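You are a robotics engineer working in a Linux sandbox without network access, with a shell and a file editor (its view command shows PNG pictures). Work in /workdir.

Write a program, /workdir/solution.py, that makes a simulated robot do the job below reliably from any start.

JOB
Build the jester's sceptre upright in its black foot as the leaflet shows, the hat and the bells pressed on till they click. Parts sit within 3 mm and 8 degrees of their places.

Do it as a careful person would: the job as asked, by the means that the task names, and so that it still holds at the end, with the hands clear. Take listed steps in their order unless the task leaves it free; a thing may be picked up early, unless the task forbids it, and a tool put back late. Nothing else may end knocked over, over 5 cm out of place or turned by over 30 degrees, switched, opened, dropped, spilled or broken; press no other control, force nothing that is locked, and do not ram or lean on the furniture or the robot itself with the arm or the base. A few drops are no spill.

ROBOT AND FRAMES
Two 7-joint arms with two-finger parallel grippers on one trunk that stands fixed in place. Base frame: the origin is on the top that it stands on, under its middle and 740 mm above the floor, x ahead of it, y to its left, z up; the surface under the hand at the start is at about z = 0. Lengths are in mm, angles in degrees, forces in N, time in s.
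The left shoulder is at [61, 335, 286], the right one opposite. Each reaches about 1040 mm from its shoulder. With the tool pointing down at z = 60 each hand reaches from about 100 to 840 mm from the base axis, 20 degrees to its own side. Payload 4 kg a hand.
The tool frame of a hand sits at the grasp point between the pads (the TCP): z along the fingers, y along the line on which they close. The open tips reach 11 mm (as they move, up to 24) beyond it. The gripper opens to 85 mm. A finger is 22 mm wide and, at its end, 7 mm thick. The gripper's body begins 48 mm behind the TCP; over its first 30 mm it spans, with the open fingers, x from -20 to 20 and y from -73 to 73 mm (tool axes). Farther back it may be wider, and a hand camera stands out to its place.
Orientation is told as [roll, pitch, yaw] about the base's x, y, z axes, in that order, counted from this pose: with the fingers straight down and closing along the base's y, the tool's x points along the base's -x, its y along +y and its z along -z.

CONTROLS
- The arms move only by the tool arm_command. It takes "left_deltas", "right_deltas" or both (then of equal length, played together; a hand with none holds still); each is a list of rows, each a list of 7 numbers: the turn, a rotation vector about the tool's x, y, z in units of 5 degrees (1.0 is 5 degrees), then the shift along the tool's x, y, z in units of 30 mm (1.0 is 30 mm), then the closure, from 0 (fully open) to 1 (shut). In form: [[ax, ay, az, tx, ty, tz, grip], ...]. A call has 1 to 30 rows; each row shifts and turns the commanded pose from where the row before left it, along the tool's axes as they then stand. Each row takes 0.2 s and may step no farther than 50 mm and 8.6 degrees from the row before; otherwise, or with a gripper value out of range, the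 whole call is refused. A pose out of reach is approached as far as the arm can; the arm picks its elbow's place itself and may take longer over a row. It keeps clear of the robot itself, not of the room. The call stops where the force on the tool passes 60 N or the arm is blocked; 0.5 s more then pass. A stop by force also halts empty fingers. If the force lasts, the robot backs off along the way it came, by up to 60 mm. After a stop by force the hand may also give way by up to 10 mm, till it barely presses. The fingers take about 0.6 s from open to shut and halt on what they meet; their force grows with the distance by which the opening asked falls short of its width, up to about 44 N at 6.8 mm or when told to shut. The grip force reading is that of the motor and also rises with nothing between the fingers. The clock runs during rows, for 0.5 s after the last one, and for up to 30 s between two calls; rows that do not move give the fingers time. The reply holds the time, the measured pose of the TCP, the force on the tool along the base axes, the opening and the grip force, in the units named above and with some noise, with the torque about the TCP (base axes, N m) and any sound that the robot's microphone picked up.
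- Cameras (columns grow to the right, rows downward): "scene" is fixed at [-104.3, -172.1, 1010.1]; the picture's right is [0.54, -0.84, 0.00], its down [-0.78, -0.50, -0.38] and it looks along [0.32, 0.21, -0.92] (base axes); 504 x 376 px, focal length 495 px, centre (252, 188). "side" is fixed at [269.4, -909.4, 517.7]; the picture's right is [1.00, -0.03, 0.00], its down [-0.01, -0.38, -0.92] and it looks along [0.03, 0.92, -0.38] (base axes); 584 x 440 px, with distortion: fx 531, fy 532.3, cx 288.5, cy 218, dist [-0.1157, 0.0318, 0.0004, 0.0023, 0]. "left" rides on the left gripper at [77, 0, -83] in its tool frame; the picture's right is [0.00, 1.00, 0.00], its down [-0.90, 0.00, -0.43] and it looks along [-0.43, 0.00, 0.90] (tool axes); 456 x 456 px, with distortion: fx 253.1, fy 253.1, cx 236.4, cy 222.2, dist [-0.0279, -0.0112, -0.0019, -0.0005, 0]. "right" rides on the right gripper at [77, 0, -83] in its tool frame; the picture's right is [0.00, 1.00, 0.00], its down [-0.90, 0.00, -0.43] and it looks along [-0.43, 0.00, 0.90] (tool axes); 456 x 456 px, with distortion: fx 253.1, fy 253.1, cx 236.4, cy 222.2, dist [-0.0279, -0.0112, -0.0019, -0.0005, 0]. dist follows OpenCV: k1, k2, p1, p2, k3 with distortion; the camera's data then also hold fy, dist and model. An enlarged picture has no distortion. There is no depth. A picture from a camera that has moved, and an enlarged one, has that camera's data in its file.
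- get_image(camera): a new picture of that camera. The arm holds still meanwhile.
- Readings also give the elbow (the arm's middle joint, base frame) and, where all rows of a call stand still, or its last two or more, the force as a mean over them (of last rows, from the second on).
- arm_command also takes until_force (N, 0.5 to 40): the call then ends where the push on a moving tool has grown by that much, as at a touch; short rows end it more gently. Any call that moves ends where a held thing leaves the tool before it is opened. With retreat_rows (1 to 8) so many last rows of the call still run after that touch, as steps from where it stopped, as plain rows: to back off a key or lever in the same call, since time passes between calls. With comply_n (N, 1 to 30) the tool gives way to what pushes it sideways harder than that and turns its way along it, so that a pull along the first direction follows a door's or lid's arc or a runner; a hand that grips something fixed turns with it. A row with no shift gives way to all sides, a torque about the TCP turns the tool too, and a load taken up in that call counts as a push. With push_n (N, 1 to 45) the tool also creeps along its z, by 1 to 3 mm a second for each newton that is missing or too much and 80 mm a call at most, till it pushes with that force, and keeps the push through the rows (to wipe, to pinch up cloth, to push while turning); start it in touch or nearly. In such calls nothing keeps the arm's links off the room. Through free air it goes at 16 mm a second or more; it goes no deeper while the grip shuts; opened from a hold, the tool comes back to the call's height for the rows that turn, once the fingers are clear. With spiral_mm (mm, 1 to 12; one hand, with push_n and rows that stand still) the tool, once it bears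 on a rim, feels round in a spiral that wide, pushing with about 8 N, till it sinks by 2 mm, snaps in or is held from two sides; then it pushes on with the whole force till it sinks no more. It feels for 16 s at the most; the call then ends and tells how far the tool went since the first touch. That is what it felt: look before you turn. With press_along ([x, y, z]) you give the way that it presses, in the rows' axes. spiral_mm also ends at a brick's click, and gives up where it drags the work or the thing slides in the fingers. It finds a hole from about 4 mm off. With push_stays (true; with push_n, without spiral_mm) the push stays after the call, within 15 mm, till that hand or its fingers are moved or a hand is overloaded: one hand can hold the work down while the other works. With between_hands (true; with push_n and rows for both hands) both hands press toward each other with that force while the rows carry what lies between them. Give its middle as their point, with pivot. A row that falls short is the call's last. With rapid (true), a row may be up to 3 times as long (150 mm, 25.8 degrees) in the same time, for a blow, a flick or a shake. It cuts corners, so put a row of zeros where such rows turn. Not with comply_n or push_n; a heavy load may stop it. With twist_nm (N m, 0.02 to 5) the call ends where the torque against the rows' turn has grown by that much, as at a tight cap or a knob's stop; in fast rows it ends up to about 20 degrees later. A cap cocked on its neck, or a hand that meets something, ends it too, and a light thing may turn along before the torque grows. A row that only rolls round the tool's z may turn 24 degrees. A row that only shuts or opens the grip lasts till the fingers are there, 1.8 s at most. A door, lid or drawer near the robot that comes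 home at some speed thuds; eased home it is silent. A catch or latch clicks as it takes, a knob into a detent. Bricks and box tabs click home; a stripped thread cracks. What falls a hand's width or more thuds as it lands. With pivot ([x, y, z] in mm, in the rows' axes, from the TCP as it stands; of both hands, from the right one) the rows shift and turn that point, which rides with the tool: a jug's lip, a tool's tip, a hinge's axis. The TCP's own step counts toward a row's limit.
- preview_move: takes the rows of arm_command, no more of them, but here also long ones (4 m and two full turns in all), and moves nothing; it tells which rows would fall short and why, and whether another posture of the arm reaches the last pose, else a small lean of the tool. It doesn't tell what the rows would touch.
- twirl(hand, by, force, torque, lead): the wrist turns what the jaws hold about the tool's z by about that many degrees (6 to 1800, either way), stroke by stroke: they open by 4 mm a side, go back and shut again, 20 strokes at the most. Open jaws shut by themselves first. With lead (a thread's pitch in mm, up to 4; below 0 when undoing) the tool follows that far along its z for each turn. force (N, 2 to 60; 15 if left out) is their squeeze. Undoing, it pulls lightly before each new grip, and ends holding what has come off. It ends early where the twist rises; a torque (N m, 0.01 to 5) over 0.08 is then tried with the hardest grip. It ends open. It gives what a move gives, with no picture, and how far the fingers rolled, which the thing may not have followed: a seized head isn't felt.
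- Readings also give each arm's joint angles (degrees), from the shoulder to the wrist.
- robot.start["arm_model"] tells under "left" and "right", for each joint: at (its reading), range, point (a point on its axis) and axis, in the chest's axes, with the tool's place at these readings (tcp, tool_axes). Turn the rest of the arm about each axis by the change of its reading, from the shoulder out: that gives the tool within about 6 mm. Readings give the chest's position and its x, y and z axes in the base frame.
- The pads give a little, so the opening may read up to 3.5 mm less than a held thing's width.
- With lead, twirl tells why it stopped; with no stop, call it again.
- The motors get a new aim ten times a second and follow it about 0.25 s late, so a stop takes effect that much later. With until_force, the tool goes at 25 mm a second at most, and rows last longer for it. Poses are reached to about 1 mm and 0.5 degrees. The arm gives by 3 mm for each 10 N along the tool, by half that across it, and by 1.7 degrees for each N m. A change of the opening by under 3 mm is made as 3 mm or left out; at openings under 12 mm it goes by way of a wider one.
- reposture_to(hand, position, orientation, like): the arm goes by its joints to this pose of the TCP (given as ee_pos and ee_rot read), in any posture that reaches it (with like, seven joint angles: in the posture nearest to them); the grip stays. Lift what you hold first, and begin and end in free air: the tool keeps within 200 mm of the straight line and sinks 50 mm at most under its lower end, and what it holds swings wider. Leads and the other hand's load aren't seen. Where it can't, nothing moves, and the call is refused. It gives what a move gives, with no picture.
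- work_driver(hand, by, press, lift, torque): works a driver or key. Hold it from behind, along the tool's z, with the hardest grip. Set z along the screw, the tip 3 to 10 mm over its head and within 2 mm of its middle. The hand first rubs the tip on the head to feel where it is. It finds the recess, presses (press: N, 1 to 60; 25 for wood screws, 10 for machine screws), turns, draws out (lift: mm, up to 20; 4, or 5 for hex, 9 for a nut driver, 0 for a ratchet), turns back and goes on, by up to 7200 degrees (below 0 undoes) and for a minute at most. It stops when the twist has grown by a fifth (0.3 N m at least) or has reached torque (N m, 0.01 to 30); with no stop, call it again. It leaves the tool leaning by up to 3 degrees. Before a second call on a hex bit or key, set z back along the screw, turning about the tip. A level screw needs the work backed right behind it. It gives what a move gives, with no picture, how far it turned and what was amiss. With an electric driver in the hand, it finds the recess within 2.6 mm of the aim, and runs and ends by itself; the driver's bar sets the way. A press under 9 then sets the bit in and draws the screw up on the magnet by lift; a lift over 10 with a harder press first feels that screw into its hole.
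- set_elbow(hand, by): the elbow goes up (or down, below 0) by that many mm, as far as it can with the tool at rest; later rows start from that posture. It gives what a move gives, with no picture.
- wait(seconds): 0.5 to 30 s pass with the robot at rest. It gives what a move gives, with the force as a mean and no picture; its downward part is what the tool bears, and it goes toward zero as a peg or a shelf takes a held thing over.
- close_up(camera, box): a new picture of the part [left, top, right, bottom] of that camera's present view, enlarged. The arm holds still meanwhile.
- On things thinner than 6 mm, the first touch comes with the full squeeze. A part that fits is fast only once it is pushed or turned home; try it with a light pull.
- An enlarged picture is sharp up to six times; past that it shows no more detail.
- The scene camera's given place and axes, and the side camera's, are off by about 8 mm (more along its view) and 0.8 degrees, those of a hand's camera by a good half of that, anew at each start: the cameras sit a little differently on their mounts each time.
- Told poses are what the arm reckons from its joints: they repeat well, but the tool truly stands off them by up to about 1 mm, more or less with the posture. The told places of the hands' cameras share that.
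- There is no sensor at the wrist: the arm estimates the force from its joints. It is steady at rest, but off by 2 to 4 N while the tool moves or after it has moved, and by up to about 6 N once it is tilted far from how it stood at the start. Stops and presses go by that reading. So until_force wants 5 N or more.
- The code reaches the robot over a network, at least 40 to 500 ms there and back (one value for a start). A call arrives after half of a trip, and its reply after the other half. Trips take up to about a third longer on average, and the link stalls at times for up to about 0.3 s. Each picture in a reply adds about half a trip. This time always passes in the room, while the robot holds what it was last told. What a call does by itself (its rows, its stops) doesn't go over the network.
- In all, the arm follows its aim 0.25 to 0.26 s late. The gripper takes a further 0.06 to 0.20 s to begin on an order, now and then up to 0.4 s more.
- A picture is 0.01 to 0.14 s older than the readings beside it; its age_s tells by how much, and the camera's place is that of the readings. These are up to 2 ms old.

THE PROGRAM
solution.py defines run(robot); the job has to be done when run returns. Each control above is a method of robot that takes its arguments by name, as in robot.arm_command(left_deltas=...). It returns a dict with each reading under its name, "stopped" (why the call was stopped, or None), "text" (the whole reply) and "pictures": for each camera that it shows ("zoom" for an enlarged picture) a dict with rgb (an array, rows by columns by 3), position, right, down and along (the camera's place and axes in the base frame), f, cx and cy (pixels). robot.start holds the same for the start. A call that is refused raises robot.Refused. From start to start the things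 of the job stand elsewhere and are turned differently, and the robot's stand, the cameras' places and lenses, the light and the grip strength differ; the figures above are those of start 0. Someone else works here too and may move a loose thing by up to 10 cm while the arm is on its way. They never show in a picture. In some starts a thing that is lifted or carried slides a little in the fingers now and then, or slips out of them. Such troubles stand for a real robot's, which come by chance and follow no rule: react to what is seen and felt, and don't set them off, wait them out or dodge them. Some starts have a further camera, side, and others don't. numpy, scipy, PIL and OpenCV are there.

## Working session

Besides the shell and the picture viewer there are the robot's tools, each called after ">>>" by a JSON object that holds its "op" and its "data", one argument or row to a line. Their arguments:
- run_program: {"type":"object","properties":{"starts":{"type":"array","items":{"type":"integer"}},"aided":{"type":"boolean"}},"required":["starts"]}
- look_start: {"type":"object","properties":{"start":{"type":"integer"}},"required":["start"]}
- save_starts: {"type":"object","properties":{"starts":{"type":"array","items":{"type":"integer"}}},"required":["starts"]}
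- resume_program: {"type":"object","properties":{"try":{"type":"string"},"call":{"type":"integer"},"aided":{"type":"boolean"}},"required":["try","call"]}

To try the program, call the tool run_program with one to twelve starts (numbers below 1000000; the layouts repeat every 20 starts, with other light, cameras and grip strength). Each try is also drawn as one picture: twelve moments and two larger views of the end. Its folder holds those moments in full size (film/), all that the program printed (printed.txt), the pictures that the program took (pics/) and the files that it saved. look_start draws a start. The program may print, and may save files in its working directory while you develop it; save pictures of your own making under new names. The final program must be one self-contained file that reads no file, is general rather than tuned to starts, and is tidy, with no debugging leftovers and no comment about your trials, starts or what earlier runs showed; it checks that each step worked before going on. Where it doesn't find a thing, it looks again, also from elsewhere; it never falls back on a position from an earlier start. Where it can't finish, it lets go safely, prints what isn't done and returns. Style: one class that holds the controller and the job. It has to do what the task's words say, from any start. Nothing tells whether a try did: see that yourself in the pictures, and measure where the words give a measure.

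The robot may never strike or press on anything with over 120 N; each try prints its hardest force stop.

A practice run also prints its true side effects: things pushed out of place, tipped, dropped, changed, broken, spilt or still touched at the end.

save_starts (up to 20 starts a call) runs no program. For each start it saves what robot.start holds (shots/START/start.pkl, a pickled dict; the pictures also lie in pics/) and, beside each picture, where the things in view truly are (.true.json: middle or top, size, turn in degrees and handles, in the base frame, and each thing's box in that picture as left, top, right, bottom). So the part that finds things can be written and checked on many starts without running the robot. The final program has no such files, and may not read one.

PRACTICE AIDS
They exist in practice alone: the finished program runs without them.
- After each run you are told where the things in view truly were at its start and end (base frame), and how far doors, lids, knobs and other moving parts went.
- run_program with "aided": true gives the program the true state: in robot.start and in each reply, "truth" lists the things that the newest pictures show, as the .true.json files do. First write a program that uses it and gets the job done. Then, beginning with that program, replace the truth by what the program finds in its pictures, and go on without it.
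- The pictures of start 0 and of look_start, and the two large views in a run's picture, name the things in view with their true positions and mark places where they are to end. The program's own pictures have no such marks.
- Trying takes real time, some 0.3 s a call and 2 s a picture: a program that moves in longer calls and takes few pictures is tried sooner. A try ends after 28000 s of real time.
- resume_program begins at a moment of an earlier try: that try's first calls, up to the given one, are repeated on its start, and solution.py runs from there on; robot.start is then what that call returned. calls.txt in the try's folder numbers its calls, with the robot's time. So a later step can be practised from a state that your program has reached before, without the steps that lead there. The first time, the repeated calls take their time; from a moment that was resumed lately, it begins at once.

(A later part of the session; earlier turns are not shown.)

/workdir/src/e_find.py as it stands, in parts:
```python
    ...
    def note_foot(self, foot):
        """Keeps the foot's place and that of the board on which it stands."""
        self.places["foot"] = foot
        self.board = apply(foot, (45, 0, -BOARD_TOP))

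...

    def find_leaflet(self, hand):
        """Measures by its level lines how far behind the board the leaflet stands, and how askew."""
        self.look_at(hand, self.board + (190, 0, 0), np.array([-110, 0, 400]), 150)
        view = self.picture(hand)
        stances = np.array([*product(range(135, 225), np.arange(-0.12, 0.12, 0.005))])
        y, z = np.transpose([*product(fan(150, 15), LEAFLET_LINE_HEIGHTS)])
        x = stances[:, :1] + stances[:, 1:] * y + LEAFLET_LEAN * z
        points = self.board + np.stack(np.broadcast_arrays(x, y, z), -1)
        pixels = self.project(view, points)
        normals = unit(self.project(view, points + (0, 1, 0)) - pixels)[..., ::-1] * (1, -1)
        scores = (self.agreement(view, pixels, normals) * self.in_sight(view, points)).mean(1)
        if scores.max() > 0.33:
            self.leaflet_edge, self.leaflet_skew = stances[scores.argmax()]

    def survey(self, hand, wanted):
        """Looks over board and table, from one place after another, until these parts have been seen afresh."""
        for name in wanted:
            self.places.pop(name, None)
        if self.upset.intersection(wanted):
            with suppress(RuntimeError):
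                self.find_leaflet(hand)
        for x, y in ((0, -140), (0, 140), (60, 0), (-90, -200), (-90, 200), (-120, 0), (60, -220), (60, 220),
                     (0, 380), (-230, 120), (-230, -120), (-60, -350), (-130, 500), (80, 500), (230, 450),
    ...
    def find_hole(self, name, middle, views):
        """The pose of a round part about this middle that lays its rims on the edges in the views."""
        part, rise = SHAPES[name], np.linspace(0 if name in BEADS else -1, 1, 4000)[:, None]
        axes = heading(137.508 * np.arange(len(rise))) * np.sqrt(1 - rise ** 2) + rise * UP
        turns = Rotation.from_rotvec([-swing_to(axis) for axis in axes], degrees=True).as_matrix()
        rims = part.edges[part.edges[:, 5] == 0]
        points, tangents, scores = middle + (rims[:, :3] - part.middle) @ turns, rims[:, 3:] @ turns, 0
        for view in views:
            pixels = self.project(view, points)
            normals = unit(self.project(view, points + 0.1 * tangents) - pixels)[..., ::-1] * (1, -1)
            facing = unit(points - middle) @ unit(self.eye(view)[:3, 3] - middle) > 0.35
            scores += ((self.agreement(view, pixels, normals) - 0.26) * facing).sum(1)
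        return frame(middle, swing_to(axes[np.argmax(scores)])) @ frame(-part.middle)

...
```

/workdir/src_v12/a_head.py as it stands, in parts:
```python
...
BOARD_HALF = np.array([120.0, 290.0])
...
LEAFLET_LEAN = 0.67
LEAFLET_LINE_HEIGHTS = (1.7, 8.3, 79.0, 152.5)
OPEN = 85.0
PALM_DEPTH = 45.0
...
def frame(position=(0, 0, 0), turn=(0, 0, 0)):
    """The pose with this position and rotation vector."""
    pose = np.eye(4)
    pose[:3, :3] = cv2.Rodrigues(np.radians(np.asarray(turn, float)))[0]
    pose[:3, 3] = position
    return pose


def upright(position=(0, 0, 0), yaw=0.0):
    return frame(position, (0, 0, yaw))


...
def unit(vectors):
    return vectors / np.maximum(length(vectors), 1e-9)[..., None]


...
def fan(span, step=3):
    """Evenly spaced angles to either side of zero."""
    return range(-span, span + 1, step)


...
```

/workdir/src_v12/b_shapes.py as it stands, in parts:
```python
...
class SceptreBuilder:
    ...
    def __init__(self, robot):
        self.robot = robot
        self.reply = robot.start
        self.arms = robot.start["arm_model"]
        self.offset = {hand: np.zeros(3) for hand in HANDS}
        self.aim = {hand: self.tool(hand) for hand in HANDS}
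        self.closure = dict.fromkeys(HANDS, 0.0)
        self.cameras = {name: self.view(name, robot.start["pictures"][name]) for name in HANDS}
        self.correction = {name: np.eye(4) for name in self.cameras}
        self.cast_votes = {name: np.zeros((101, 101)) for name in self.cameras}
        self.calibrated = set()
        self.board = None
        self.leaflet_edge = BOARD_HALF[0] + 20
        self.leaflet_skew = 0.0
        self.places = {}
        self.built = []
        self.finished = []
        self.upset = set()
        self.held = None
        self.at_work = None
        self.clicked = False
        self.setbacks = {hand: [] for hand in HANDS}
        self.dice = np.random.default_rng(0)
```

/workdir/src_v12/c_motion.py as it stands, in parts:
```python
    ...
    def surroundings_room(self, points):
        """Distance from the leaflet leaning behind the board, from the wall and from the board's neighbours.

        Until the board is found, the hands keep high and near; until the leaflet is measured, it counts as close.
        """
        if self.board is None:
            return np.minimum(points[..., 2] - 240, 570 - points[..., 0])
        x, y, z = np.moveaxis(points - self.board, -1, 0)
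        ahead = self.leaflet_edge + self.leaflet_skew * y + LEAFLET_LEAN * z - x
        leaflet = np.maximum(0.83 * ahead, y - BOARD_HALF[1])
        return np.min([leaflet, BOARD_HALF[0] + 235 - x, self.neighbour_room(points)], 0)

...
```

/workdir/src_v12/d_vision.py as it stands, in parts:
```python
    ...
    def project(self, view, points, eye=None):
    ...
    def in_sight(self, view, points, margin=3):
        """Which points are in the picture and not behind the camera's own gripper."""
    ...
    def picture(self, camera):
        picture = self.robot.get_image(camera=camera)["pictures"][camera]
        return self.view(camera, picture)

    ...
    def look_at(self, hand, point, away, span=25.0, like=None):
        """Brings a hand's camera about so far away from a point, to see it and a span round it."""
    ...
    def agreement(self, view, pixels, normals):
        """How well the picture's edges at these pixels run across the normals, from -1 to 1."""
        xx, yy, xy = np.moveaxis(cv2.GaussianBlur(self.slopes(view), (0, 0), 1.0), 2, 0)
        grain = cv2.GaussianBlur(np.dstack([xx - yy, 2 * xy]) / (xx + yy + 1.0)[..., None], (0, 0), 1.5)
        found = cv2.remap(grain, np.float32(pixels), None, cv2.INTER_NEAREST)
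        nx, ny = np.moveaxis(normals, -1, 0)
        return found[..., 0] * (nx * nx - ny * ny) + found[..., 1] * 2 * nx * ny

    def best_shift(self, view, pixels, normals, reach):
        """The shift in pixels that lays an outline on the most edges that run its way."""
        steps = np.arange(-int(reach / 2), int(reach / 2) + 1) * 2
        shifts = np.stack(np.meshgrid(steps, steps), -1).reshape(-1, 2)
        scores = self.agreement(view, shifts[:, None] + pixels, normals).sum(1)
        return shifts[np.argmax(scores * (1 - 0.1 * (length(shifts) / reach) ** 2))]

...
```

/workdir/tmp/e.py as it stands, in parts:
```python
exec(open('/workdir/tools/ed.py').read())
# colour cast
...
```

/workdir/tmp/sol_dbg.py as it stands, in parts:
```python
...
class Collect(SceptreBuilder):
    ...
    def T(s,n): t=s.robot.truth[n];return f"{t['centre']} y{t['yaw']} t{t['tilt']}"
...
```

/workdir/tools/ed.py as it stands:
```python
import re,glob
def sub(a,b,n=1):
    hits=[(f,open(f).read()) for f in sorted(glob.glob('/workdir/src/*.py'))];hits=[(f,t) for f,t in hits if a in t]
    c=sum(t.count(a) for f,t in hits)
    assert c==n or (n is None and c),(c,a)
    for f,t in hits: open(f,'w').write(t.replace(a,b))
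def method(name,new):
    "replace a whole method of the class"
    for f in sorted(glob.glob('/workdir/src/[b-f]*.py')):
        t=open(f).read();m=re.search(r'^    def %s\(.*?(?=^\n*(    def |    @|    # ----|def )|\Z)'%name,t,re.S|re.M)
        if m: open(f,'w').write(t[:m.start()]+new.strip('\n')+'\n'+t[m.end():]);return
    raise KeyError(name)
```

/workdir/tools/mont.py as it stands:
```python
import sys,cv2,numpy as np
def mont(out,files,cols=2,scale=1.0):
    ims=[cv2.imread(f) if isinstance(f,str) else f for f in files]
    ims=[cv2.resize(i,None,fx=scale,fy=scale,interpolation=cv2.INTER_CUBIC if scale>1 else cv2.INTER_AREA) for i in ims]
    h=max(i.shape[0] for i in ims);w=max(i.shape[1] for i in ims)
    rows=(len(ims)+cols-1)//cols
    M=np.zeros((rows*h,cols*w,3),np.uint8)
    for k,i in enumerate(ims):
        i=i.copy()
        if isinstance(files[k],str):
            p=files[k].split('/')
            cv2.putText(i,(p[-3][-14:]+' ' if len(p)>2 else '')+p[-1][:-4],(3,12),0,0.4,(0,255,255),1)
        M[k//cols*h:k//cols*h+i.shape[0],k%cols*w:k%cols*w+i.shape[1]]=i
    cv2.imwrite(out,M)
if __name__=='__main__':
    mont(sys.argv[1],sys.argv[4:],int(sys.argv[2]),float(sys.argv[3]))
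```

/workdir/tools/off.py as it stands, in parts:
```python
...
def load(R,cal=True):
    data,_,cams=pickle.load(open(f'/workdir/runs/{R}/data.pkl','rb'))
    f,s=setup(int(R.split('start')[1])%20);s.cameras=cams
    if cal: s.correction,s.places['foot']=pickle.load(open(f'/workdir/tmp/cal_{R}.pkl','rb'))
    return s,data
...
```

>>> {"op": "run_program", "data": {
  "starts": [184,185,186,187,188,189,190,191,192,193,194,195],
  "aided": false
}}

```text
start 184: the program ran to its end; ended at 709 s after 542 calls; force stops 0; side effects: none; picture: runs/058_start184/film.png
truly, at the start (base frame, mm): striped stick middle [318.0, -235.0, 117.0], turned -90.0 degrees; green bead middle [177.0, 105.0, 19.0], turned -168.0 degrees; yellow bead middle [163.0, 184.0, 19.0], turned 144.0 degrees; red bead middle [241.0, 117.0, 19.0], turned -90.0 degrees; large lilac ruff middle [308.0, 90.0, 23.0], turned -90.0 degrees; small pink ruff middle [298.0, 180.0, 23.0], turned -90.0 degrees; jester head middle [308.0, -20.0, 30.0], turned -90.0 degrees; jester hat middle [313.0, -158.0, 23.0], turned -41.0 degrees; gold bell middle [227.0, -136.0, 19.0], turned -54.0 degrees; gold bell middle [198.0, -175.0, 19.0], turned -90.0 degrees; gold bell middle [177.0, -140.0, 19.0], turned 24.0 degrees; sceptre leaflet middle [520.0, -63.0, 133.0], turned -89.0 degrees; teal painting t-shirt middle [470.0, -514.0, 36.0], its own corners (two of the hem, then the upper outer ends) [[549.0, -510.0, 5.0], [477.0, -518.0, 5.0], [421.0, -416.0, 5.0], [525.0, -591.0, 5.0]], the middle of its top edge [386.0, -491.0, 9.0], 20% lying open; shirt basket middle [473.0, -505.0, 45.0], turned 90.0 degrees; sceptre work board middle [243.0, -20.0, 18.0], turned -90.0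 degrees; iron foot middle [198.0, -20.0, 26.0], turned -90.0 degrees
truly, at the end (base frame, mm): striped stick middle [198.0, -20.0, 123.0], turned -90.0 degrees; green bead middle [198.0, -20.0, 119.0], turned -172.0 degrees; yellow bead middle [198.0, -20.0, 134.0], turned 149.0 degrees; red bead middle [198.0, -20.0, 150.0], turned -84.0 degrees; large lilac ruff middle [199.0, -20.0, 162.0], turned -90.0 degrees; small pink ruff middle [199.0, -20.0, 169.0], turned -90.0 degrees; jester head middle [198.0, -20.0, 191.0], turned -90.0 degrees; jester hat middle [198.0, -20.0, 236.0], turned -90.0 degrees; gold bell middle [198.0, 20.0, 258.0], turned -24.0 degrees; gold bell middle [198.0, -60.0, 258.0], turned -90.0 degrees; gold bell middle [198.0, -20.0, 263.0], turned 23.0 degrees; folded teal t-shirt middle [213.0, -555.0, 31.0], turned -89.0 degrees; folded teal t-shirt middle [223.0, -551.0, 10.0], turned -91.0 degrees; red tape gun middle [87.0, -786.0, 29.0], turned 10.0 degrees; teal painting t-shirt middle [470.0, -514.0, 36.0], its own corners (two of the hem, then the upper outer ends) [[549.0, -510.0, 5.0], [477.0, -518.0, 5.0], [421.0, -416.0, 5.0], [525.0, -591.0, 5.0]], the middle of its top edge [386.0, -491.0, 9.0], 20% lying open; shirt basket middle [473.0, -505.0, 45.0], turned 90.0 degrees
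The sceptre is built.

start 185: the program ran to its end; ended at 717 s after 540 calls; force stops 0; side effects: none; picture: runs/058_start185/film.png
truly, at the start (base frame, mm): striped stick middle [418.0, -335.0, 117.0], turned -90.0 degrees; green bead middle [356.0, -322.0, 19.0], turned 20.0 degrees; yellow bead middle [269.0, 84.0, 19.0], turned -46.0 degrees; red bead middle [309.0, 34.0, 19.0], turned 115.0 degrees; large lilac ruff middle [408.0, -10.0, 23.0], turned -90.0 degrees; small pink ruff middle [398.0, 80.0, 23.0], turned -90.0 degrees; jester head middle [431.0, -127.0, 30.0], turned 59.0 degrees; jester hat middle [388.0, -235.0, 36.0], turned -90.0 degrees; gold bell middle [269.0, -226.0, 19.0], turned -112.0 degrees; gold bell middle [429.0, -199.0, 19.0], turned 8.0 degrees; gold bell middle [267.0, -29.0, 19.0], turned -162.0 degrees; teal painting t-shirt middle [570.0, -614.0, 36.0], its own corners (two of the hem, then the upper outer ends) [[649.0, -609.0, 5.0], [577.0, -618.0, 5.0], [521.0, -516.0, 5.0], [625.0, -691.0, 5.0]], the middle of its top edge [486.0, -591.0, 9.0], 20% lying open; shirt basket middle [573.0, -605.0, 45.0], turned 90.0 degrees; sceptre leaflet middle [609.0, -167.0, 133.0], turned -87.0 degrees; folded teal t-shirt middle [313.0, -655.0, 31.0], turned -89.0 degrees; folded teal t-shirt middle [323.0, -651.0, 10.0], turned -91.0 degrees
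truly, at the end (base frame, mm): striped stick middle [298.0, -120.0, 123.0], turned -90.0 degrees; green bead middle [298.0, -119.0, 119.0], turned 16.0 degrees; yellow bead middle [298.0, -119.0, 134.0], turned -57.0 degrees; red bead middle [298.0, -120.0, 150.0], turned 117.0 degrees; large lilac ruff middle [298.0, -120.0, 162.0], turned -91.0 degrees; small pink ruff middle [298.0, -120.0, 169.0], turned -90.0 degrees; jester head middle [298.0, -120.0, 191.0], turned -90.0 degrees; jester hat middle [298.0, -120.0, 237.0], turned -90.0 degrees; gold bell middle [298.0, -80.0, 259.0], turned -126.0 degrees; gold bell middle [298.0, -120.0, 264.0], turned 9.0 degrees; gold bell middle [298.0, -160.0, 259.0], turned -177.0 degrees; folded teal t-shirt middle [313.0, -655.0, 31.0], turned -89.0 degrees; folded teal t-shirt middle [323.0, -651.0, 10.0], turned -91.0 degrees; red tape gun middle [187.0, -886.0, 29.0], turned 10.0 degrees; teal painting t-shirt middle [570.0, -614.0, 36.0], its own corners (two of the hem, then the upper outer ends) [[649.0, -609.0, 5.0], [577.0, -618.0, 5.0], [521.0, -516.0, 5.0], [625.0, -691.0, 5.0]], the middle of its top edge [486.0, -591.0, 9.0], 20% lying open; shirt basket middle [573.0, -605.0, 45.0], turned 90.0 degrees
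The sceptre is built.

start 186: the program ran to its end; ended at 972 s after 531 calls; force stops 0; side effects: none; picture: runs/058_start186/film.png
truly, at the start (base frame, mm): striped stick middle [368.0, -185.0, 117.0], turned -90.0 degrees; green bead middle [203.0, 123.0, 19.0], turned 22.0 degrees; yellow bead middle [224.0, 176.0, 19.0], turned -176.0 degrees; red bead middle [265.0, -58.0, 19.0], turned 166.0 degrees; large lilac ruff middle [358.0, 140.0, 23.0], turned -90.0 degrees; small pink ruff middle [348.0, 230.0, 23.0], turned -90.0 degrees; jester head middle [348.0, 3.0, 30.0], turned 88.0 degrees; jester hat middle [338.0, -85.0, 36.0], turned -90.0 degrees; gold bell middle [219.0, -109.0, 19.0], turned 38.0 degrees; gold bell middle [293.0, -139.0, 19.0], turned 178.0 degrees; gold bell middle [209.0, -149.0, 19.0], turned 95.0 degrees; teal painting t-shirt middle [520.0, -464.0, 36.0], its own corners (two of the hem, then the upper outer ends) [[599.0, -460.0, 5.0], [527.0, -468.0, 5.0], [471.0, -366.0, 5.0], [575.0, -541.0, 5.0]], the middle of its top edge [436.0, -441.0, 9.0], 20% lying open; shirt basket middle [523.0, -455.0, 45.0], turned 90.0 degrees; sceptre leaflet middle [549.0, -6.0, 133.0], turned -87.0 degrees; sceptre work board middle [293.0, 30.0, 18.0], turned -90.0 degrees; iron foot middle [248.0, 30.0, 26.0], turned -90.0 degrees
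truly, at the end (base frame, mm): striped stick middle [248.0, 30.0, 123.0], turned -90.0 degrees; green bead middle [248.0, 30.0, 119.0], turned 36.0 degrees; yellow bead middle [248.0, 30.0, 134.0], turned -172.0 degrees; red bead middle [248.0, 30.0, 150.0], turned 158.0 degrees; large lilac ruff middle [248.0, 30.0, 162.0], turned -89.0 degrees; small pink ruff middle [248.0, 30.0, 169.0], turned -89.0 degrees; jester head middle [248.0, 31.0, 191.0], turned -88.0 degrees; jester hat middle [248.0, 30.0, 236.0], turned -90.0 degrees; gold bell middle [248.0, 30.0, 263.0], turned 39.0 degrees; gold bell middle [248.0, 70.0, 258.0], turned 179.0 degrees; gold bell middle [248.0, -10.0, 258.0], turned 96.0 degrees; folded teal t-shirt middle [263.0, -505.0, 31.0], turned -89.0 degrees; red tape gun middle [137.0, -736.0, 29.0], turned 10.0 degrees; folded teal t-shirt middle [273.0, -501.0, 10.0], turned -91.0 degrees; teal painting t-shirt middle [520.0, -464.0, 36.0], its own corners (two of the hem, then the upper outer ends) [[599.0, -460.0, 5.0], [527.0, -468.0, 5.0], [471.0, -366.0, 5.0], [575.0, -541.0, 5.0]], the middle of its top edge [436.0, -441.0, 9.0], 20% lying open; brown carton left top flap middle [228.0, -910.0, 8.0], turned to 0.0 degrees (shut 90.0, open 0.0)
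truly, parts that move: brown carton left top flap turns from 90 (shut) to 0 (open) degrees: 0 at the start, 0 to 0 on the way, 0 at the end
The sceptre is built.

start 187: the program ran to its end; ended at 767 s after 570 calls; force stops 0; side effects: none; picture: runs/058_start187/film.png
truly, at the start (base frame, mm): striped stick middle [318.0, -235.0, 117.0], turned -90.0 degrees; green bead middle [199.0, 99.0, 19.0], turned -100.0 degrees; yellow bead middle [193.0, 167.0, 19.0], turned 135.0 degrees; red bead middle [250.0, 77.0, 19.0], turned 104.0 degrees; large lilac ruff middle [308.0, 90.0, 23.0], turned -90.0 degrees; small pink ruff middle [298.0, 180.0, 23.0], turned -90.0 degrees; jester head middle [308.0, -20.0, 30.0], turned -90.0 degrees; jester hat middle [326.0, -147.0, 23.0], turned -11.0 degrees; gold bell middle [203.0, -169.0, 19.0], turned 88.0 degrees; gold bell middle [238.0, -156.0, 19.0], turned 70.0 degrees; gold bell middle [157.0, -121.0, 19.0], turned -148.0 degrees; sceptre leaflet middle [512.0, -68.0, 133.0], turned -91.0 degrees; teal painting t-shirt middle [470.0, -514.0, 36.0], its own corners (two of the hem, then the upper outer ends) [[549.0, -510.0, 5.0], [477.0, -518.0, 5.0], [421.0, -416.0, 5.0], [525.0, -591.0, 5.0]], the middle of its top edge [386.0, -491.0, 9.0], 20% lying open; shirt basket middle [473.0, -505.0, 45.0], turned 90.0 degrees; sceptre work board middle [243.0, -20.0, 18.0], turned -90.0 degrees; folded teal t-shirt middle [213.0, -555.0, 31.0], turned -89.0 degrees
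truly, at the end (base frame, mm): striped stick middle [198.0, -20.0, 123.0], turned -90.0 degrees; green bead middle [199.0, -20.0, 119.0], turned -103.0 degrees; yellow bead middle [198.0, -19.0, 134.0], turned 146.0 degrees; red bead middle [198.0, -19.0, 150.0], turned 107.0 degrees; large lilac ruff middle [198.0, -19.0, 162.0], turned -89.0 degrees; small pink ruff middle [198.0, -20.0, 169.0], turned -90.0 degrees; jester head middle [198.0, -19.0, 191.0], turned -90.0 degrees; jester hat middle [198.0, -20.0, 237.0], turned -90.0 degrees; gold bell middle [198.0, -60.0, 259.0], turned 88.0 degrees; gold bell middle [198.0, 20.0, 259.0], turned 85.0 degrees; gold bell middle [198.0, -20.0, 264.0], turned -148.0 degrees; folded teal t-shirt middle [213.0, -555.0, 31.0], turned -89.0 degrees; folded teal t-shirt middle [223.0, -551.0, 10.0], turned -91.0 degrees; red tape gun middle [87.0, -786.0, 29.0], turned 10.0 degrees; teal painting t-shirt middle [470.0, -514.0, 36.0], its own corners (two of the hem, then the upper outer ends) [[549.0, -510.0, 5.0], [477.0, -518.0, 5.0], [421.0, -416.0, 5.0], [525.0, -591.0, 5.0]], the middle of its top edge [386.0, -491.0, 9.0], 20% lying open; shirt basket middle [473.0, -505.0, 45.0], turned 90.0 degrees
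The sceptre is built.

start 188: the program ran to its end; ended at 838 s after 554 calls; force stops 0; side effects: none; picture: runs/058_start188/film.png
truly, at the start (base frame, mm): striped stick middle [368.0, -185.0, 117.0], turned -90.0 degrees; green bead middle [223.0, 156.0, 19.0], turned 31.0 degrees; yellow bead middle [302.0, 109.0, 19.0], turned 80.0 degrees; red bead middle [291.0, 167.0, 19.0], turned -90.0 degrees; large lilac ruff middle [358.0, 140.0, 23.0], turned -90.0 degrees; small pink ruff middle [348.0, 230.0, 23.0], turned -90.0 degrees; jester head middle [358.0, 30.0, 30.0], turned -90.0 degrees; jester hat middle [338.0, -85.0, 36.0], turned -90.0 degrees; gold bell middle [296.0, -138.0, 19.0], turned -21.0 degrees; gold bell middle [280.0, -177.0, 19.0], turned -9.0 degrees; gold bell middle [208.0, -126.0, 19.0], turned -178.0 degrees; sceptre leaflet middle [559.0, 61.0, 133.0], turned -94.0 degrees; teal painting t-shirt middle [520.0, -464.0, 36.0], its own corners (two of the hem, then the upper outer ends) [[599.0, -460.0, 5.0], [527.0, -468.0, 5.0], [471.0, -366.0, 5.0], [575.0, -541.0, 5.0]], the middle of its top edge [436.0, -441.0, 9.0], 20% lying open; shirt basket middle [523.0, -455.0, 45.0], turned 90.0 degrees; sceptre work board middle [293.0, 30.0, 18.0], turned -90.0 degrees; iron foot middle [248.0, 30.0, 26.0], turned -90.0 degrees
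truly, at the end (base frame, mm): striped stick middle [248.0, 30.0, 123.0], turned -90.0 degrees; green bead middle [248.0, 31.0, 119.0], turned 29.0 degrees; yellow bead middle [249.0, 31.0, 134.0], turned 78.0 degrees; red bead middle [248.0, 30.0, 150.0], turned -94.0 degrees; large lilac ruff middle [249.0, 30.0, 162.0], turned -92.0 degrees; small pink ruff middle [249.0, 30.0, 169.0], turned -90.0 degrees; jester head middle [248.0, 30.0, 191.0], turned -90.0 degrees; jester hat middle [248.0, 30.0, 236.0], turned -89.0 degrees; gold bell middle [249.0, -10.0, 258.0], turned -20.0 degrees; gold bell middle [248.0, 30.0, 263.0], turned -9.0 degrees; gold bell middle [248.0, 70.0, 258.0], turned -178.0 degrees; folded teal t-shirt middle [263.0, -505.0, 31.0], turned -89.0 degrees; red tape gun middle [137.0, -736.0, 29.0], turned 10.0 degrees; folded teal t-shirt middle [273.0, -501.0, 10.0], turned -91.0 degrees; teal painting t-shirt middle [520.0, -464.0, 36.0], its own corners (two of the hem, then the upper outer ends) [[599.0, -460.0, 5.0], [527.0, -468.0, 5.0], [471.0, -366.0, 5.0], [575.0, -541.0, 5.0]], the middle of its top edge [436.0, -441.0, 9.0], 20% lying open; brown carton left top flap middle [228.0, -910.0, 8.0], turned to 0.0 degrees (shut 90.0, open 0.0)
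truly, parts that move: brown carton left top flap turns from 90 (shut) to 0 (open) degrees: 0 at the start, 0 to 0 on the way, 0 at the end
The sceptre is built.

start 189: the program ran to its end; ended at 777 s after 530 calls; force stops 0; side effects: none; picture: runs/058_start189/film.png
truly, at the start (base frame, mm): striped stick middle [418.0, -285.0, 117.0], turned -90.0 degrees; green bead middle [351.0, 12.0, 19.0], turned 173.0 degrees; yellow bead middle [294.0, -172.0, 19.0], turned -177.0 degrees; red bead middle [271.0, -234.0, 19.0], turned -155.0 degrees; large lilac ruff middle [408.0, 40.0, 23.0], turned -90.0 degrees; small pink ruff middle [398.0, 130.0, 23.0], turned -90.0 degrees; jester head middle [394.0, -45.0, 30.0], turned -166.0 degrees; jester hat middle [415.0, -220.0, 23.0], turned -16.0 degrees; gold bell middle [365.0, -144.0, 19.0], turned -9.0 degrees; gold bell middle [337.0, -218.0, 19.0], turned -18.0 degrees; gold bell middle [298.0, -275.0, 19.0], turned -90.0 degrees; sceptre leaflet middle [621.0, -63.0, 133.0], turned -86.0 degrees; sceptre work board middle [343.0, -70.0, 18.0], turned -90.0 degrees; folded teal t-shirt middle [313.0, -605.0, 31.0], turned -89.0 degrees; teal painting t-shirt middle [570.0, -564.0, 36.0], its own corners (two of the hem, then the upper outer ends) [[649.0, -559.0, 5.0], [577.0, -568.0, 5.0], [521.0, -466.0, 5.0], [625.0, -641.0, 5.0]], the middle of its top edge [486.0, -541.0, 9.0], 20% lying open; iron foot middle [298.0, -70.0, 26.0], turned -90.0 degrees
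truly, at the end (base frame, mm): striped stick middle [298.0, -70.0, 123.0], turned -90.0 degrees; green bead middle [298.0, -69.0, 119.0], turned -179.0 degrees; yellow bead middle [298.0, -70.0, 134.0], turned -175.0 degrees; red bead middle [298.0, -70.0, 150.0], turned -160.0 degrees; large lilac ruff middle [298.0, -69.0, 162.0], turned -91.0 degrees; small pink ruff middle [298.0, -70.0, 169.0], turned -89.0 degrees; jester head middle [298.0, -70.0, 191.0], turned -90.0 degrees; jester hat middle [298.0, -70.0, 237.0], turned -91.0 degrees; gold bell middle [298.0, -110.0, 259.0], turned -24.0 degrees; gold bell middle [299.0, -30.0, 259.0], turned -19.0 degrees; gold bell middle [298.0, -70.0, 264.0], turned -71.0 degrees; folded teal t-shirt middle [313.0, -605.0, 31.0], turned -89.0 degrees; folded teal t-shirt middle [323.0, -601.0, 10.0], turned -91.0 degrees; red tape gun middle [187.0, -836.0, 29.0], turned 10.0 degrees; teal painting t-shirt middle [570.0, -564.0, 36.0], its own corners (two of the hem, then the upper outer ends) [[649.0, -559.0, 5.0], [577.0, -568.0, 5.0], [521.0, -466.0, 5.0], [625.0, -641.0, 5.0]], the middle of its top edge [486.0, -541.0, 9.0], 20% lying open
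The sceptre is built.

start 190: the program ran to its end; ended at 825 s after 550 calls; force stops 0; side effects: none; picture: runs/058_start190/film.png
truly, at the start (base frame, mm): striped stick middle [318.0, -335.0, 117.0], turned -90.0 degrees; green bead middle [188.0, -15.0, 19.0], turned -90.0 degrees; yellow bead middle [210.0, 47.0, 19.0], turned -90.0 degrees; red bead middle [303.0, -69.0, 19.0], turned 3.0 degrees; large lilac ruff middle [308.0, -10.0, 23.0], turned -90.0 degrees; small pink ruff middle [298.0, 80.0, 23.0], turned -90.0 degrees; jester head middle [174.0, -231.0, 30.0], turned 39.0 degrees; jester hat middle [324.0, -227.0, 23.0], turned -120.0 degrees; gold bell middle [227.0, -44.0, 19.0], turned -56.0 degrees; gold bell middle [247.0, -318.0, 19.0], turned 70.0 degrees; gold bell middle [198.0, -325.0, 19.0], turned -90.0 degrees; sceptre leaflet middle [523.0, -192.0, 133.0], turned -87.0 degrees; sceptre work board middle [243.0, -120.0, 18.0], turned -90.0 degrees; teal painting t-shirt middle [470.0, -614.0, 36.0], its own corners (two of the hem, then the upper outer ends) [[549.0, -610.0, 5.0], [477.0, -618.0, 5.0], [421.0, -516.0, 5.0], [525.0, -691.0, 5.0]], the middle of its top edge [386.0, -591.0, 9.0], 20% lying open; shirt basket middle [473.0, -605.0, 45.0], turned 90.0 degrees; iron foot middle [198.0, -120.0, 26.0], turned -90.0 degrees
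truly, at the end (base frame, mm): striped stick middle [198.0, -120.0, 123.0], turned -90.0 degrees; green bead middle [198.0, -119.0, 119.0], turned -78.0 degrees; yellow bead middle [198.0, -120.0, 134.0], turned -82.0 degrees; red bead middle [198.0, -120.0, 150.0], turned 4.0 degrees; large lilac ruff middle [198.0, -120.0, 162.0], turned -90.0 degrees; small pink ruff middle [198.0, -120.0, 169.0], turned -90.0 degrees; jester head middle [199.0, -120.0, 191.0], turned -90.0 degrees; jester hat middle [198.0, -120.0, 236.0], turned -90.0 degrees; gold bell middle [198.0, -160.0, 258.0], turned -41.0 degrees; gold bell middle [198.0, -80.0, 258.0], turned 86.0 degrees; gold bell middle [198.0, -120.0, 263.0], turned -90.0 degrees; folded teal t-shirt middle [213.0, -655.0, 31.0], turned -89.0 degrees; folded teal t-shirt middle [223.0, -651.0, 10.0], turned -91.0 degrees; teal painting t-shirt middle [470.0, -614.0, 36.0], its own corners (two of the hem, then the upper outer ends) [[549.0, -610.0, 5.0], [477.0, -618.0, 5.0], [421.0, -516.0, 5.0], [525.0, -691.0, 5.0]], the middle of its top edge [386.0, -591.0, 9.0], 20% lying open; shirt basket middle [473.0, -605.0, 45.0], turned 90.0 degrees; red tape gun middle [87.0, -886.0, 29.0], turned 10.0 degrees
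The sceptre is built.

start 191: the program ran to its end; ended at 1120 s after 804 calls; force stops 0; side effects: none; picture: runs/058_start191/film.png
truly, at the start (base frame, mm): striped stick middle [368.0, -285.0, 117.0], turned -90.0 degrees; green bead middle [259.0, 117.0, 19.0], turned 14.0 degrees; yellow bead middle [210.0, 83.0, 19.0], turned -88.0 degrees; red bead middle [291.0, 67.0, 19.0], turned -90.0 degrees; large lilac ruff middle [358.0, 40.0, 23.0], turned -90.0 degrees; small pink ruff middle [348.0, 130.0, 23.0], turned -90.0 degrees; jester head middle [359.0, -38.0, 30.0], turned 52.0 degrees; jester hat middle [338.0, -185.0, 36.0], turned -90.0 degrees; gold bell middle [281.0, -215.0, 19.0], turned -118.0 degrees; gold bell middle [221.0, -210.0, 19.0], turned -59.0 degrees; gold bell middle [262.0, -149.0, 19.0], turned -28.0 degrees; sceptre leaflet middle [566.0, -159.0, 133.0], turned -87.0 degrees; sceptre work board middle [293.0, -70.0, 18.0], turned -90.0 degrees; iron foot middle [248.0, -70.0, 26.0], turned -90.0 degrees; teal painting t-shirt middle [520.0, -564.0, 36.0], its own corners (two of the hem, then the upper outer ends) [[599.0, -560.0, 5.0], [527.0, -568.0, 5.0], [471.0, -466.0, 5.0], [575.0, -641.0, 5.0]], the middle of its top edge [436.0, -541.0, 9.0], 20% lying open
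truly, at the end (base frame, mm): striped stick middle [248.0, -70.0, 123.0], turned -90.0 degrees; green bead middle [247.0, -69.0, 119.0], turned 3.0 degrees; yellow bead middle [248.0, -70.0, 134.0], turned -78.0 degrees; red bead middle [248.0, -70.0, 150.0], turned -85.0 degrees; large lilac ruff middle [247.0, -70.0, 162.0], turned -90.0 degrees; small pink ruff middle [247.0, -70.0, 169.0], turned -89.0 degrees; jester head middle [465.0, 135.0, 22.0], turned -39.0 degrees; jester hat middle [338.0, -185.0, 36.0], turned -90.0 degrees; gold bell middle [281.0, -215.0, 19.0], turned -118.0 degrees; gold bell middle [221.0, -210.0, 19.0], turned -59.0 degrees; gold bell middle [262.0, -149.0, 19.0], turned -28.0 degrees; folded teal t-shirt middle [263.0, -605.0, 31.0], turned -89.0 degrees; folded teal t-shirt middle [273.0, -601.0, 10.0], turned -91.0 degrees; red tape gun middle [137.0, -836.0, 29.0], turned 10.0 degrees; teal painting t-shirt middle [520.0, -564.0, 36.0], its own corners (two of the hem, then the upper outer ends) [[599.0, -560.0, 5.0], [527.0, -568.0, 5.0], [471.0, -466.0, 5.0], [575.0, -641.0, 5.0]], the middle of its top edge [436.0, -541.0, 9.0], 20% lying open; shirt basket middle [523.0, -555.0, 45.0], turned 90.0 degrees
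Trouble: the right hand was stopped (stopped in row 4 (right hand): the held thing left the tool; the commanded pose is now the measured one)
Trouble: not found: head
Trouble: not found: head
Trouble: not found: head
Trouble: not found: head
Trouble: not found: head
Trouble: not found: head
Trouble: not found: head
Trouble: not found: head
Not done: head, hat, bell 1, bell 2, bell 3

start 192: the program ran to its end; ended at 786 s after 532 calls; force stops 0; side effects: none; picture: runs/058_start192/film.png
truly, at the start (base frame, mm): striped stick middle [318.0, -235.0, 117.0], turned -90.0 degrees; green bead middle [154.0, 88.0, 19.0], turned -117.0 degrees; yellow bead middle [224.0, 68.0, 19.0], turned 154.0 degrees; red bead middle [176.0, 170.0, 19.0], turned 54.0 degrees; large lilac ruff middle [308.0, 90.0, 23.0], turned -90.0 degrees; small pink ruff middle [298.0, 180.0, 23.0], turned -90.0 degrees; jester head middle [308.0, -20.0, 30.0], turned -90.0 degrees; jester hat middle [276.0, -203.0, 23.0], turned 81.0 degrees; gold bell middle [163.0, -132.0, 19.0], turned -76.0 degrees; gold bell middle [198.0, -106.0, 19.0], turned 114.0 degrees; gold bell middle [155.0, -200.0, 19.0], turned 47.0 degrees; sceptre leaflet middle [519.0, 12.0, 133.0], turned -94.0 degrees; teal painting t-shirt middle [470.0, -514.0, 36.0], its own corners (two of the hem, then the upper outer ends) [[549.0, -510.0, 5.0], [477.0, -518.0, 5.0], [421.0, -416.0, 5.0], [525.0, -591.0, 5.0]], the middle of its top edge [386.0, -491.0, 9.0], 20% lying open; shirt basket middle [473.0, -505.0, 45.0], turned 90.0 degrees; sceptre work board middle [243.0, -20.0, 18.0], turned -90.0 degrees; folded teal t-shirt middle [213.0, -555.0, 31.0], turned -89.0 degrees
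truly, at the end (base frame, mm): striped stick middle [198.0, -20.0, 123.0], turned -90.0 degrees; green bead middle [198.0, -20.0, 119.0], turned -116.0 degrees; yellow bead middle [199.0, -20.0, 134.0], turned 148.0 degrees; red bead middle [198.0, -20.0, 150.0], turned 43.0 degrees; large lilac ruff middle [199.0, -20.0, 162.0], turned -90.0 degrees; small pink ruff middle [199.0, -20.0, 169.0], turned -91.0 degrees; jester head middle [199.0, -20.0, 191.0], turned -91.0 degrees; jester hat middle [199.0, -20.0, 237.0], turned -90.0 degrees; gold bell middle [199.0, -20.0, 264.0], turned -76.0 degrees; gold bell middle [199.0, 20.0, 259.0], turned 114.0 degrees; gold bell middle [199.0, -60.0, 259.0], turned 107.0 degrees; folded teal t-shirt middle [213.0, -555.0, 31.0], turned -89.0 degrees; folded teal t-shirt middle [223.0, -551.0, 10.0], turned -91.0 degrees; red tape gun middle [87.0, -786.0, 29.0], turned 10.0 degrees; teal painting t-shirt middle [470.0, -514.0, 36.0], its own corners (two of the hem, then the upper outer ends) [[549.0, -510.0, 5.0], [477.0, -518.0, 5.0], [421.0, -416.0, 5.0], [525.0, -591.0, 5.0]], the middle of its top edge [386.0, -491.0, 9.0], 20% lying open; shirt basket middle [473.0, -505.0, 45.0], turned 90.0 degrees
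The sceptre is built.

start 193: the program ran to its end; ended at 949 s after 680 calls; force stops 0; side effects: none; picture: runs/058_start193/film.png
truly, at the start (base frame, mm): striped stick middle [418.0, -285.0, 117.0], turned -90.0 degrees; green bead middle [281.0, 54.0, 19.0], turned -126.0 degrees; yellow bead middle [321.0, 111.0, 19.0], turned 155.0 degrees; red bead middle [341.0, 67.0, 19.0], turned -90.0 degrees; large lilac ruff middle [408.0, 40.0, 23.0], turned -90.0 degrees; small pink ruff middle [398.0, 130.0, 23.0], turned -90.0 degrees; jester head middle [432.0, -40.0, 30.0], turned 101.0 degrees; jester hat middle [350.0, -187.0, 23.0], turned -108.0 degrees; gold bell middle [330.0, -276.0, 19.0], turned 89.0 degrees; gold bell middle [279.0, -171.0, 19.0], turned -61.0 degrees; gold bell middle [273.0, -278.0, 19.0], turned 57.0 degrees; sceptre leaflet middle [606.0, -17.0, 133.0], turned -95.0 degrees; sceptre work board middle [343.0, -70.0, 18.0], turned -90.0 degrees; iron foot middle [298.0, -70.0, 26.0], turned -90.0 degrees
truly, at the end (base frame, mm): striped stick middle [298.0, -70.0, 123.0], turned -90.0 degrees; green bead middle [298.0, -69.0, 119.0], turned -122.0 degrees; yellow bead middle [298.0, -70.0, 134.0], turned 156.0 degrees; red bead middle [298.0, -69.0, 150.0], turned -87.0 degrees; large lilac ruff middle [299.0, -69.0, 162.0], turned -90.0 degrees; small pink ruff middle [298.0, -69.0, 169.0], turned -90.0 degrees; jester head middle [298.0, -70.0, 191.0], turned -90.0 degrees; jester hat middle [298.0, -70.0, 236.0], turned -90.0 degrees; gold bell middle [298.0, -30.0, 258.0], turned 47.0 degrees; gold bell middle [298.0, -110.0, 258.0], turned -62.0 degrees; gold bell middle [298.0,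 -70.0, 263.0], turned 57.0 degrees; folded teal t-shirt middle [313.0, -605.0, 31.0], turned -89.0 degrees; folded teal t-shirt middle [323.0, -601.0, 10.0], turned -91.0 degrees; red tape gun middle [187.0, -836.0, 29.0], turned 10.0 degrees; teal painting t-shirt middle [570.0, -564.0, 36.0], its own corners (two of the hem, then the upper outer ends) [[649.0, -560.0, 5.0], [577.0, -568.0, 5.0], [521.0, -466.0, 5.0], [625.0, -641.0, 5.0]], the middle of its top edge [486.0, -541.0, 9.0], 20% lying open
Trouble: the bell 2 sits askew in the fingers
Trouble: the fingers missed the bell 3
The sceptre is built.

start 194: the program ran to its end; ended at 809 s after 537 calls; force stops 0; side effects: none; picture: runs/058_start194/film.png
truly, at the start (base frame, mm): striped stick middle [318.0, -335.0, 117.0], turned -90.0 degrees; green bead middle [169.0, -11.0, 19.0], turned 28.0 degrees; yellow bead middle [207.0, 72.0, 19.0], turned 60.0 degrees; red bead middle [241.0, 17.0, 19.0], turned -90.0 degrees; large lilac ruff middle [308.0, -10.0, 23.0], turned -90.0 degrees; small pink ruff middle [298.0, 80.0, 23.0], turned -90.0 degrees; jester head middle [323.0, -115.0, 30.0], turned 30.0 degrees; jester hat middle [310.0, -239.0, 23.0], turned -63.0 degrees; gold bell middle [239.0, -43.0, 19.0], turned -126.0 degrees; gold bell middle [247.0, -233.0, 19.0], turned 172.0 degrees; gold bell middle [188.0, -252.0, 19.0], turned -32.0 degrees; teal painting t-shirt middle [470.0, -614.0, 36.0], its own corners (two of the hem, then the upper outer ends) [[549.0, -610.0, 5.0], [477.0, -618.0, 5.0], [421.0, -516.0, 5.0], [525.0, -691.0, 5.0]], the middle of its top edge [386.0, -591.0, 9.0], 20% lying open; shirt basket middle [473.0, -605.0, 45.0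], turned 90.0 degrees; sceptre leaflet middle [514.0, -97.0, 133.0], turned -91.0 degrees; folded teal t-shirt middle [213.0, -655.0, 31.0], turned -89.0 degrees; folded teal t-shirt middle [223.0, -651.0, 10.0], turned -91.0 degrees
truly, at the end (base frame, mm): striped stick middle [198.0, -120.0, 123.0], turned -90.0 degrees; green bead middle [198.0, -119.0, 119.0], turned 23.0 degrees; yellow bead middle [198.0, -120.0, 134.0], turned 54.0 degrees; red bead middle [197.0, -120.0, 150.0], turned -95.0 degrees; large lilac ruff middle [197.0, -120.0, 162.0], turned -90.0 degrees; small pink ruff middle [197.0, -120.0, 169.0], turned -90.0 degrees; jester head middle [198.0, -120.0, 191.0], turned -89.0 degrees; jester hat middle [198.0, -120.0, 236.0], turned -90.0 degrees; gold bell middle [198.0, -160.0, 258.0], turned -96.0 degrees; gold bell middle [198.0, -80.0, 258.0], turned -158.0 degrees; gold bell middle [198.0, -120.0, 263.0], turned -33.0 degrees; folded teal t-shirt middle [213.0, -655.0, 31.0], turned -89.0 degrees; folded teal t-shirt middle [223.0, -651.0, 10.0], turned -91.0 degrees; teal painting t-shirt middle [470.0, -614.0, 36.0], its own corners (two of the hem, then the upper outer ends) [[549.0, -610.0, 5.0], [477.0, -618.0, 5.0], [421.0, -516.0, 5.0], [525.0, -691.0, 5.0]], the middle of its top edge [386.0, -591.0, 9.0], 20% lying open; shirt basket middle [473.0, -605.0, 45.0], turned 90.0 degrees; red tape gun middle [87.0, -886.0, 29.0], turned 10.0 degrees
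The sceptre is built.

start 195: the program ran to its end; ended at 716 s after 538 calls; force stops 0; side effects: none; picture: runs/058_start195/film.png
truly, at the start (base frame, mm): striped stick middle [418.0, -335.0, 117.0], turned -90.0 degrees; green bead middle [381.0, -71.0, 19.0], turned -8.0 degrees; yellow bead middle [315.0, 71.0, 19.0], turned -36.0 degrees; red bead middle [341.0, 17.0, 19.0], turned -90.0 degrees; large lilac ruff middle [408.0, -10.0, 23.0], turned -90.0 degrees; small pink ruff middle [398.0, 80.0, 23.0], turned -90.0 degrees; jester head middle [408.0, -120.0, 30.0], turned -90.0 degrees; jester hat middle [427.0, -213.0, 23.0], turned 34.0 degrees; gold bell middle [255.0, -299.0, 19.0], turned 57.0 degrees; gold bell middle [340.0, -264.0, 19.0], turned -77.0 degrees; gold bell middle [305.0, -303.0, 19.0], turned 26.0 degrees; sceptre leaflet middle [617.0, -122.0, 133.0], turned -86.0 degrees; teal painting t-shirt middle [570.0, -614.0, 36.0], its own corners (two of the hem, then the upper outer ends) [[649.0, -609.0, 5.0], [577.0, -618.0, 5.0], [521.0, -516.0, 5.0], [625.0, -691.0, 5.0]], the middle of its top edge [486.0, -591.0, 9.0], 20% lying open; shirt basket middle [573.0, -605.0, 45.0], turned 90.0 degrees; folded teal t-shirt middle [313.0, -655.0, 31.0], turned -89.0 degrees; folded teal t-shirt middle [323.0, -651.0, 10.0], turned -91.0 degrees
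truly, at the end (base frame, mm): striped stick middle [298.0, -120.0, 123.0], turned -90.0 degrees; green bead middle [298.0, -119.0, 119.0], turned -15.0 degrees; yellow bead middle [298.0, -119.0, 134.0], turned -21.0 degrees; red bead middle [298.0, -119.0, 150.0], turned -94.0 degrees; large lilac ruff middle [298.0, -119.0, 162.0], turned -91.0 degrees; small pink ruff middle [298.0, -119.0, 169.0], turned -90.0 degrees; jester head middle [298.0, -119.0, 191.0], turned -89.0 degrees; jester hat middle [298.0, -119.0, 237.0], turned -90.0 degrees; gold bell middle [298.0, -79.0, 259.0], turned 42.0 degrees; gold bell middle [297.0, -159.0, 259.0], turned -78.0 degrees; gold bell middle [298.0, -119.0, 264.0], turned 26.0 degrees; folded teal t-shirt middle [313.0, -655.0, 31.0], turned -89.0 degrees; folded teal t-shirt middle [323.0, -651.0, 10.0], turned -91.0 degrees; red tape gun middle [187.0, -886.0, 29.0], turned 10.0 degrees; teal painting t-shirt middle [570.0, -614.0, 36.0], its own corners (two of the hem, then the upper outer ends) [[649.0, -609.0, 5.0], [577.0, -618.0, 5.0], [521.0, -516.0, 5.0], [625.0, -691.0, 5.0]], the middle of its top edge [486.0, -591.0, 9.0], 20% lying open; shirt basket middle [573.0, -605.0, 45.0], turned 90.0 degrees
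The sceptre is built.
```

```bash
cd /workdir; cp solution.py solution_v12.py; python3 -c "
import cv2;im=cv2.imread('runs/058_start191/film.png');cv2.imwrite('tmp/a.png',im[600:,:640])"
```

```text
(no output)
```

View /workdir/tmp/a.png

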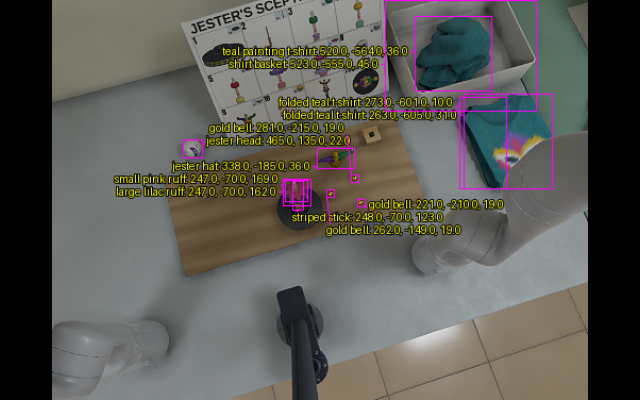

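```bash
cd /workdir; export OMP_NUM_THREADS=1 OPENBLAS_NUM_THREADS=1; diff -rq src src_v12; python3 - <<'E'
exec(open('tools/ed.py').read())
sub('''LEAFLET_LINE_HEIGHTS = (1.7, 8.3, 79.0, 152.5)
''','''LEAFLET_ROWS = (1.7, 8.3, 79.0, 152.5)
LEAFLET_COLUMNS = (-211, -204, -102, 0, 102, 204, 211)
''')
sub('''        self.leaflet_edge = BOARD_HALF[0] + 20
        self.leaflet_skew = 0.0
''','''        self.leaflet = SimpleNamespace(edge=BOARD_HALF[0] + 20, skew=0.0, left=BOARD_HALF[1], right=-np.inf)
''')
sub('''until the leaflet is measured, it counts as close.''','''an unmeasured leaflet counts as close and wide.''')
sub('''        ahead = self.leaflet_edge + self.leaflet_skew * y + LEAFLET_LEAN * z - x
        leaflet = np.maximum(0.83 * ahead, y - BOARD_HALF[1])
''','''        ahead = self.leaflet.edge + self.leaflet.skew * y + LEAFLET_LEAN * z - x
        leaflet = np.max([0.83 * ahead, y - self.leaflet.left, self.leaflet.right - y], 0)
''')
method('find_leaflet','''
    def find_leaflet(self, hand):
        """Measures by its ruled lines how far behind the board the leaflet stands, how askew, and where it ends."""
        self.look_at(hand, self.board + (190, 0, 0), np.array([-110, 0, 400]), 150)
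        view = self.picture(hand)

        def best(stances, across, heights, way):
            stances = np.array([*product(*stances)])
            edge, skew, middle = stances.T[..., None]
            y, z = np.transpose([*product(across, heights)])
            x = edge + skew * (middle + y) + LEAFLET_LEAN * z
            points = self.board + np.stack(np.broadcast_arrays(x, middle + y - skew * LEAFLET_LEAN * z, z), -1)
            scores = (self.line_votes(view, points, np.array(way)) * self.in_sight(view, points)).mean(1)
            if scores.max() < 0.12:
                raise RuntimeError("the leaflet is not seen")
            return stances[scores.argmax()]

        edge, skew, _ = best((range(135, 225), np.arange(-0.12, 0.12, 0.005), [0]),
                             fan(150, 15), LEAFLET_ROWS, (0, 1, 0))
        *_, middle = best(([edge], [skew], fan(130, 1)), LEAFLET_COLUMNS, range(10, 150, 8), (LEAFLET_LEAN, 0, 1))
        self.leaflet = SimpleNamespace(edge=edge, skew=skew, left=middle + 228, right=middle - 228)
''')
sub('''    def best_shift(self''','''    def line_votes(self, view, points, tangents):
        """Whether the picture shows lines along these tangents: above zero speaks for it, below against."""
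        pixels = self.project(view, points)
        normals = unit(self.project(view, points + 0.1 * tangents) - pixels)[..., ::-1] * (1, -1)
        return self.agreement(view, pixels, normals) - 0.26

    def best_shift(self''')
sub('''            pixels = self.project(view, points)
            normals = unit(self.project(view, points + 0.1 * tangents) - pixels)[..., ::-1] * (1, -1)
            facing''','''            facing''')
sub('((self.agreement(view, pixels, normals) - 0.26) * facing)','(self.line_votes(view, points, tangents) * facing)')
E
cat > tmp/lf4.py <<'E'
exec(open('/workdir/tools/off.py').read())
import glob
for p in sorted(glob.glob('runs/05[67]_*/data.pkl')+glob.glob('runs/022_*/data.pkl')+glob.glob('runs/014_*/data.pkl')):
    R=p.split('/')[1]
    s,data=load(R,False);t=[t for t in s.robot.truth if 'leaflet' in t['name']][0]
    L=upright((*t['centre'][:2],0),t['yaw']+90)@frame((-96.5,0,0))
    s.correction=data[-1][5];s.note_foot(data[-1][4]['foot'])
    sk=L[0,1]/L[1,1];e=L[0,3]-s.board[0]+sk*(s.board[1]-L[1,3])
    vs=[d[2] for d in data if d[0]=='survey' and d[2].lens.any()][:3] or [data[0][2]]
    o=[]
    for v in vs:
        s.look_at=lambda *a:None;s.picture=lambda h:v
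        try: s.find_leaflet('right');l=s.leaflet;o.append(f'[{l.edge-e:.0f} {(l.skew-sk)*200:.0f} y{l.left-228-L[1,3]+s.board[1]:.0f}]')
        except RuntimeError: o.append('unseen')
    print(R,*o)
E
python3 tmp/lf4.py; cat tmp/mk128.py; ls runs/058_start191/pics/*.png | wc -l
```

```text
014_start26 [-2 -3 y-1]
014_start28 [-1 -6 y-1]
014_start29 [-2 7 y-1]
014_start31 [-2 -6 y-4]
014_start32 [-1 -3 y0]
014_start33 [0 2 y1]
014_start35 unseen
014_start36 unseen
014_start37 [-1 -4 y-4]
014_start38 [-2 3 y3]
014_start39 unseen
014_start45 unseen
022_start100 [-4 -3 y-2]
022_start101 [-1 -3 y-4]
022_start102 unseen
022_start103 unseen
022_start104 [-2 -1 y-2]
022_start105 unseen
022_start106 [-2 -3 y-1]
022_start107 [-3 2 y-3]
022_start108 [-1 -3 y0]
022_start109 [-3 10 y0]
022_start110 [-3 -3 y-4]
022_start111 [-3 -3 y-4]
056_start106 [-2 -1 y-1] [-2 -2 y-1] [-2 0 y-1]
056_start108 [-2 -1 y1] [-2 -2 y-2] [-2 1 y0]
056_start116 [-2 1 y1] [-3 0 y-2] [-5 -1 y-2]
056_start182 [0 2 y-0] [0 -0 y-1] [-1 -0 y-2]
057_start113 [-2 1 y0] [-4 1 y1] [-2 1 y1]
057_start118 [-3 1 y-0] [-3 1 y-0] [-2 2 y1]
057_start119 [-2 1 y2] [-2 1 y1] [-3 1 y2]
057_start182 [1 1 y-1] [1 1 y-1] [-0 2 y-1]
exec(open('/workdir/tools/off.py').read())
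f,s=setup(8)
def pic(n,cam):
    j=json.load(open(f'runs/027_start128/pics/{n}_zoom.json'));j['rgb']=cv2.imread(f'runs/027_start128/pics/{n}_zoom.png')[...,::-1].copy()
    return s.view(cam,j)
it=iter('021 024 028 033 037 046 050 056 061 065 534'.split())
s.look_at=lambda *a,**k:None;s.picture_of=lambda h,*a:pic(next(it),h)
for h in HANDS: s.calibrate(h);print(s.correction[h][:3,3],brief(s.places['foot']))
for n in ORDER:
    if n=='bell 1': s.measure_sceptre('left',n,None);print(brief(s.places['hat']))
    s.places[n]=s.seat(n);s.built.append(n)
pickle.dump(([('',None,SimpleNamespace(camera='left'),{},s.places,s.correction,None)],None,s.cameras),open('runs/027_start128/data.pkl','wb'))
221
```

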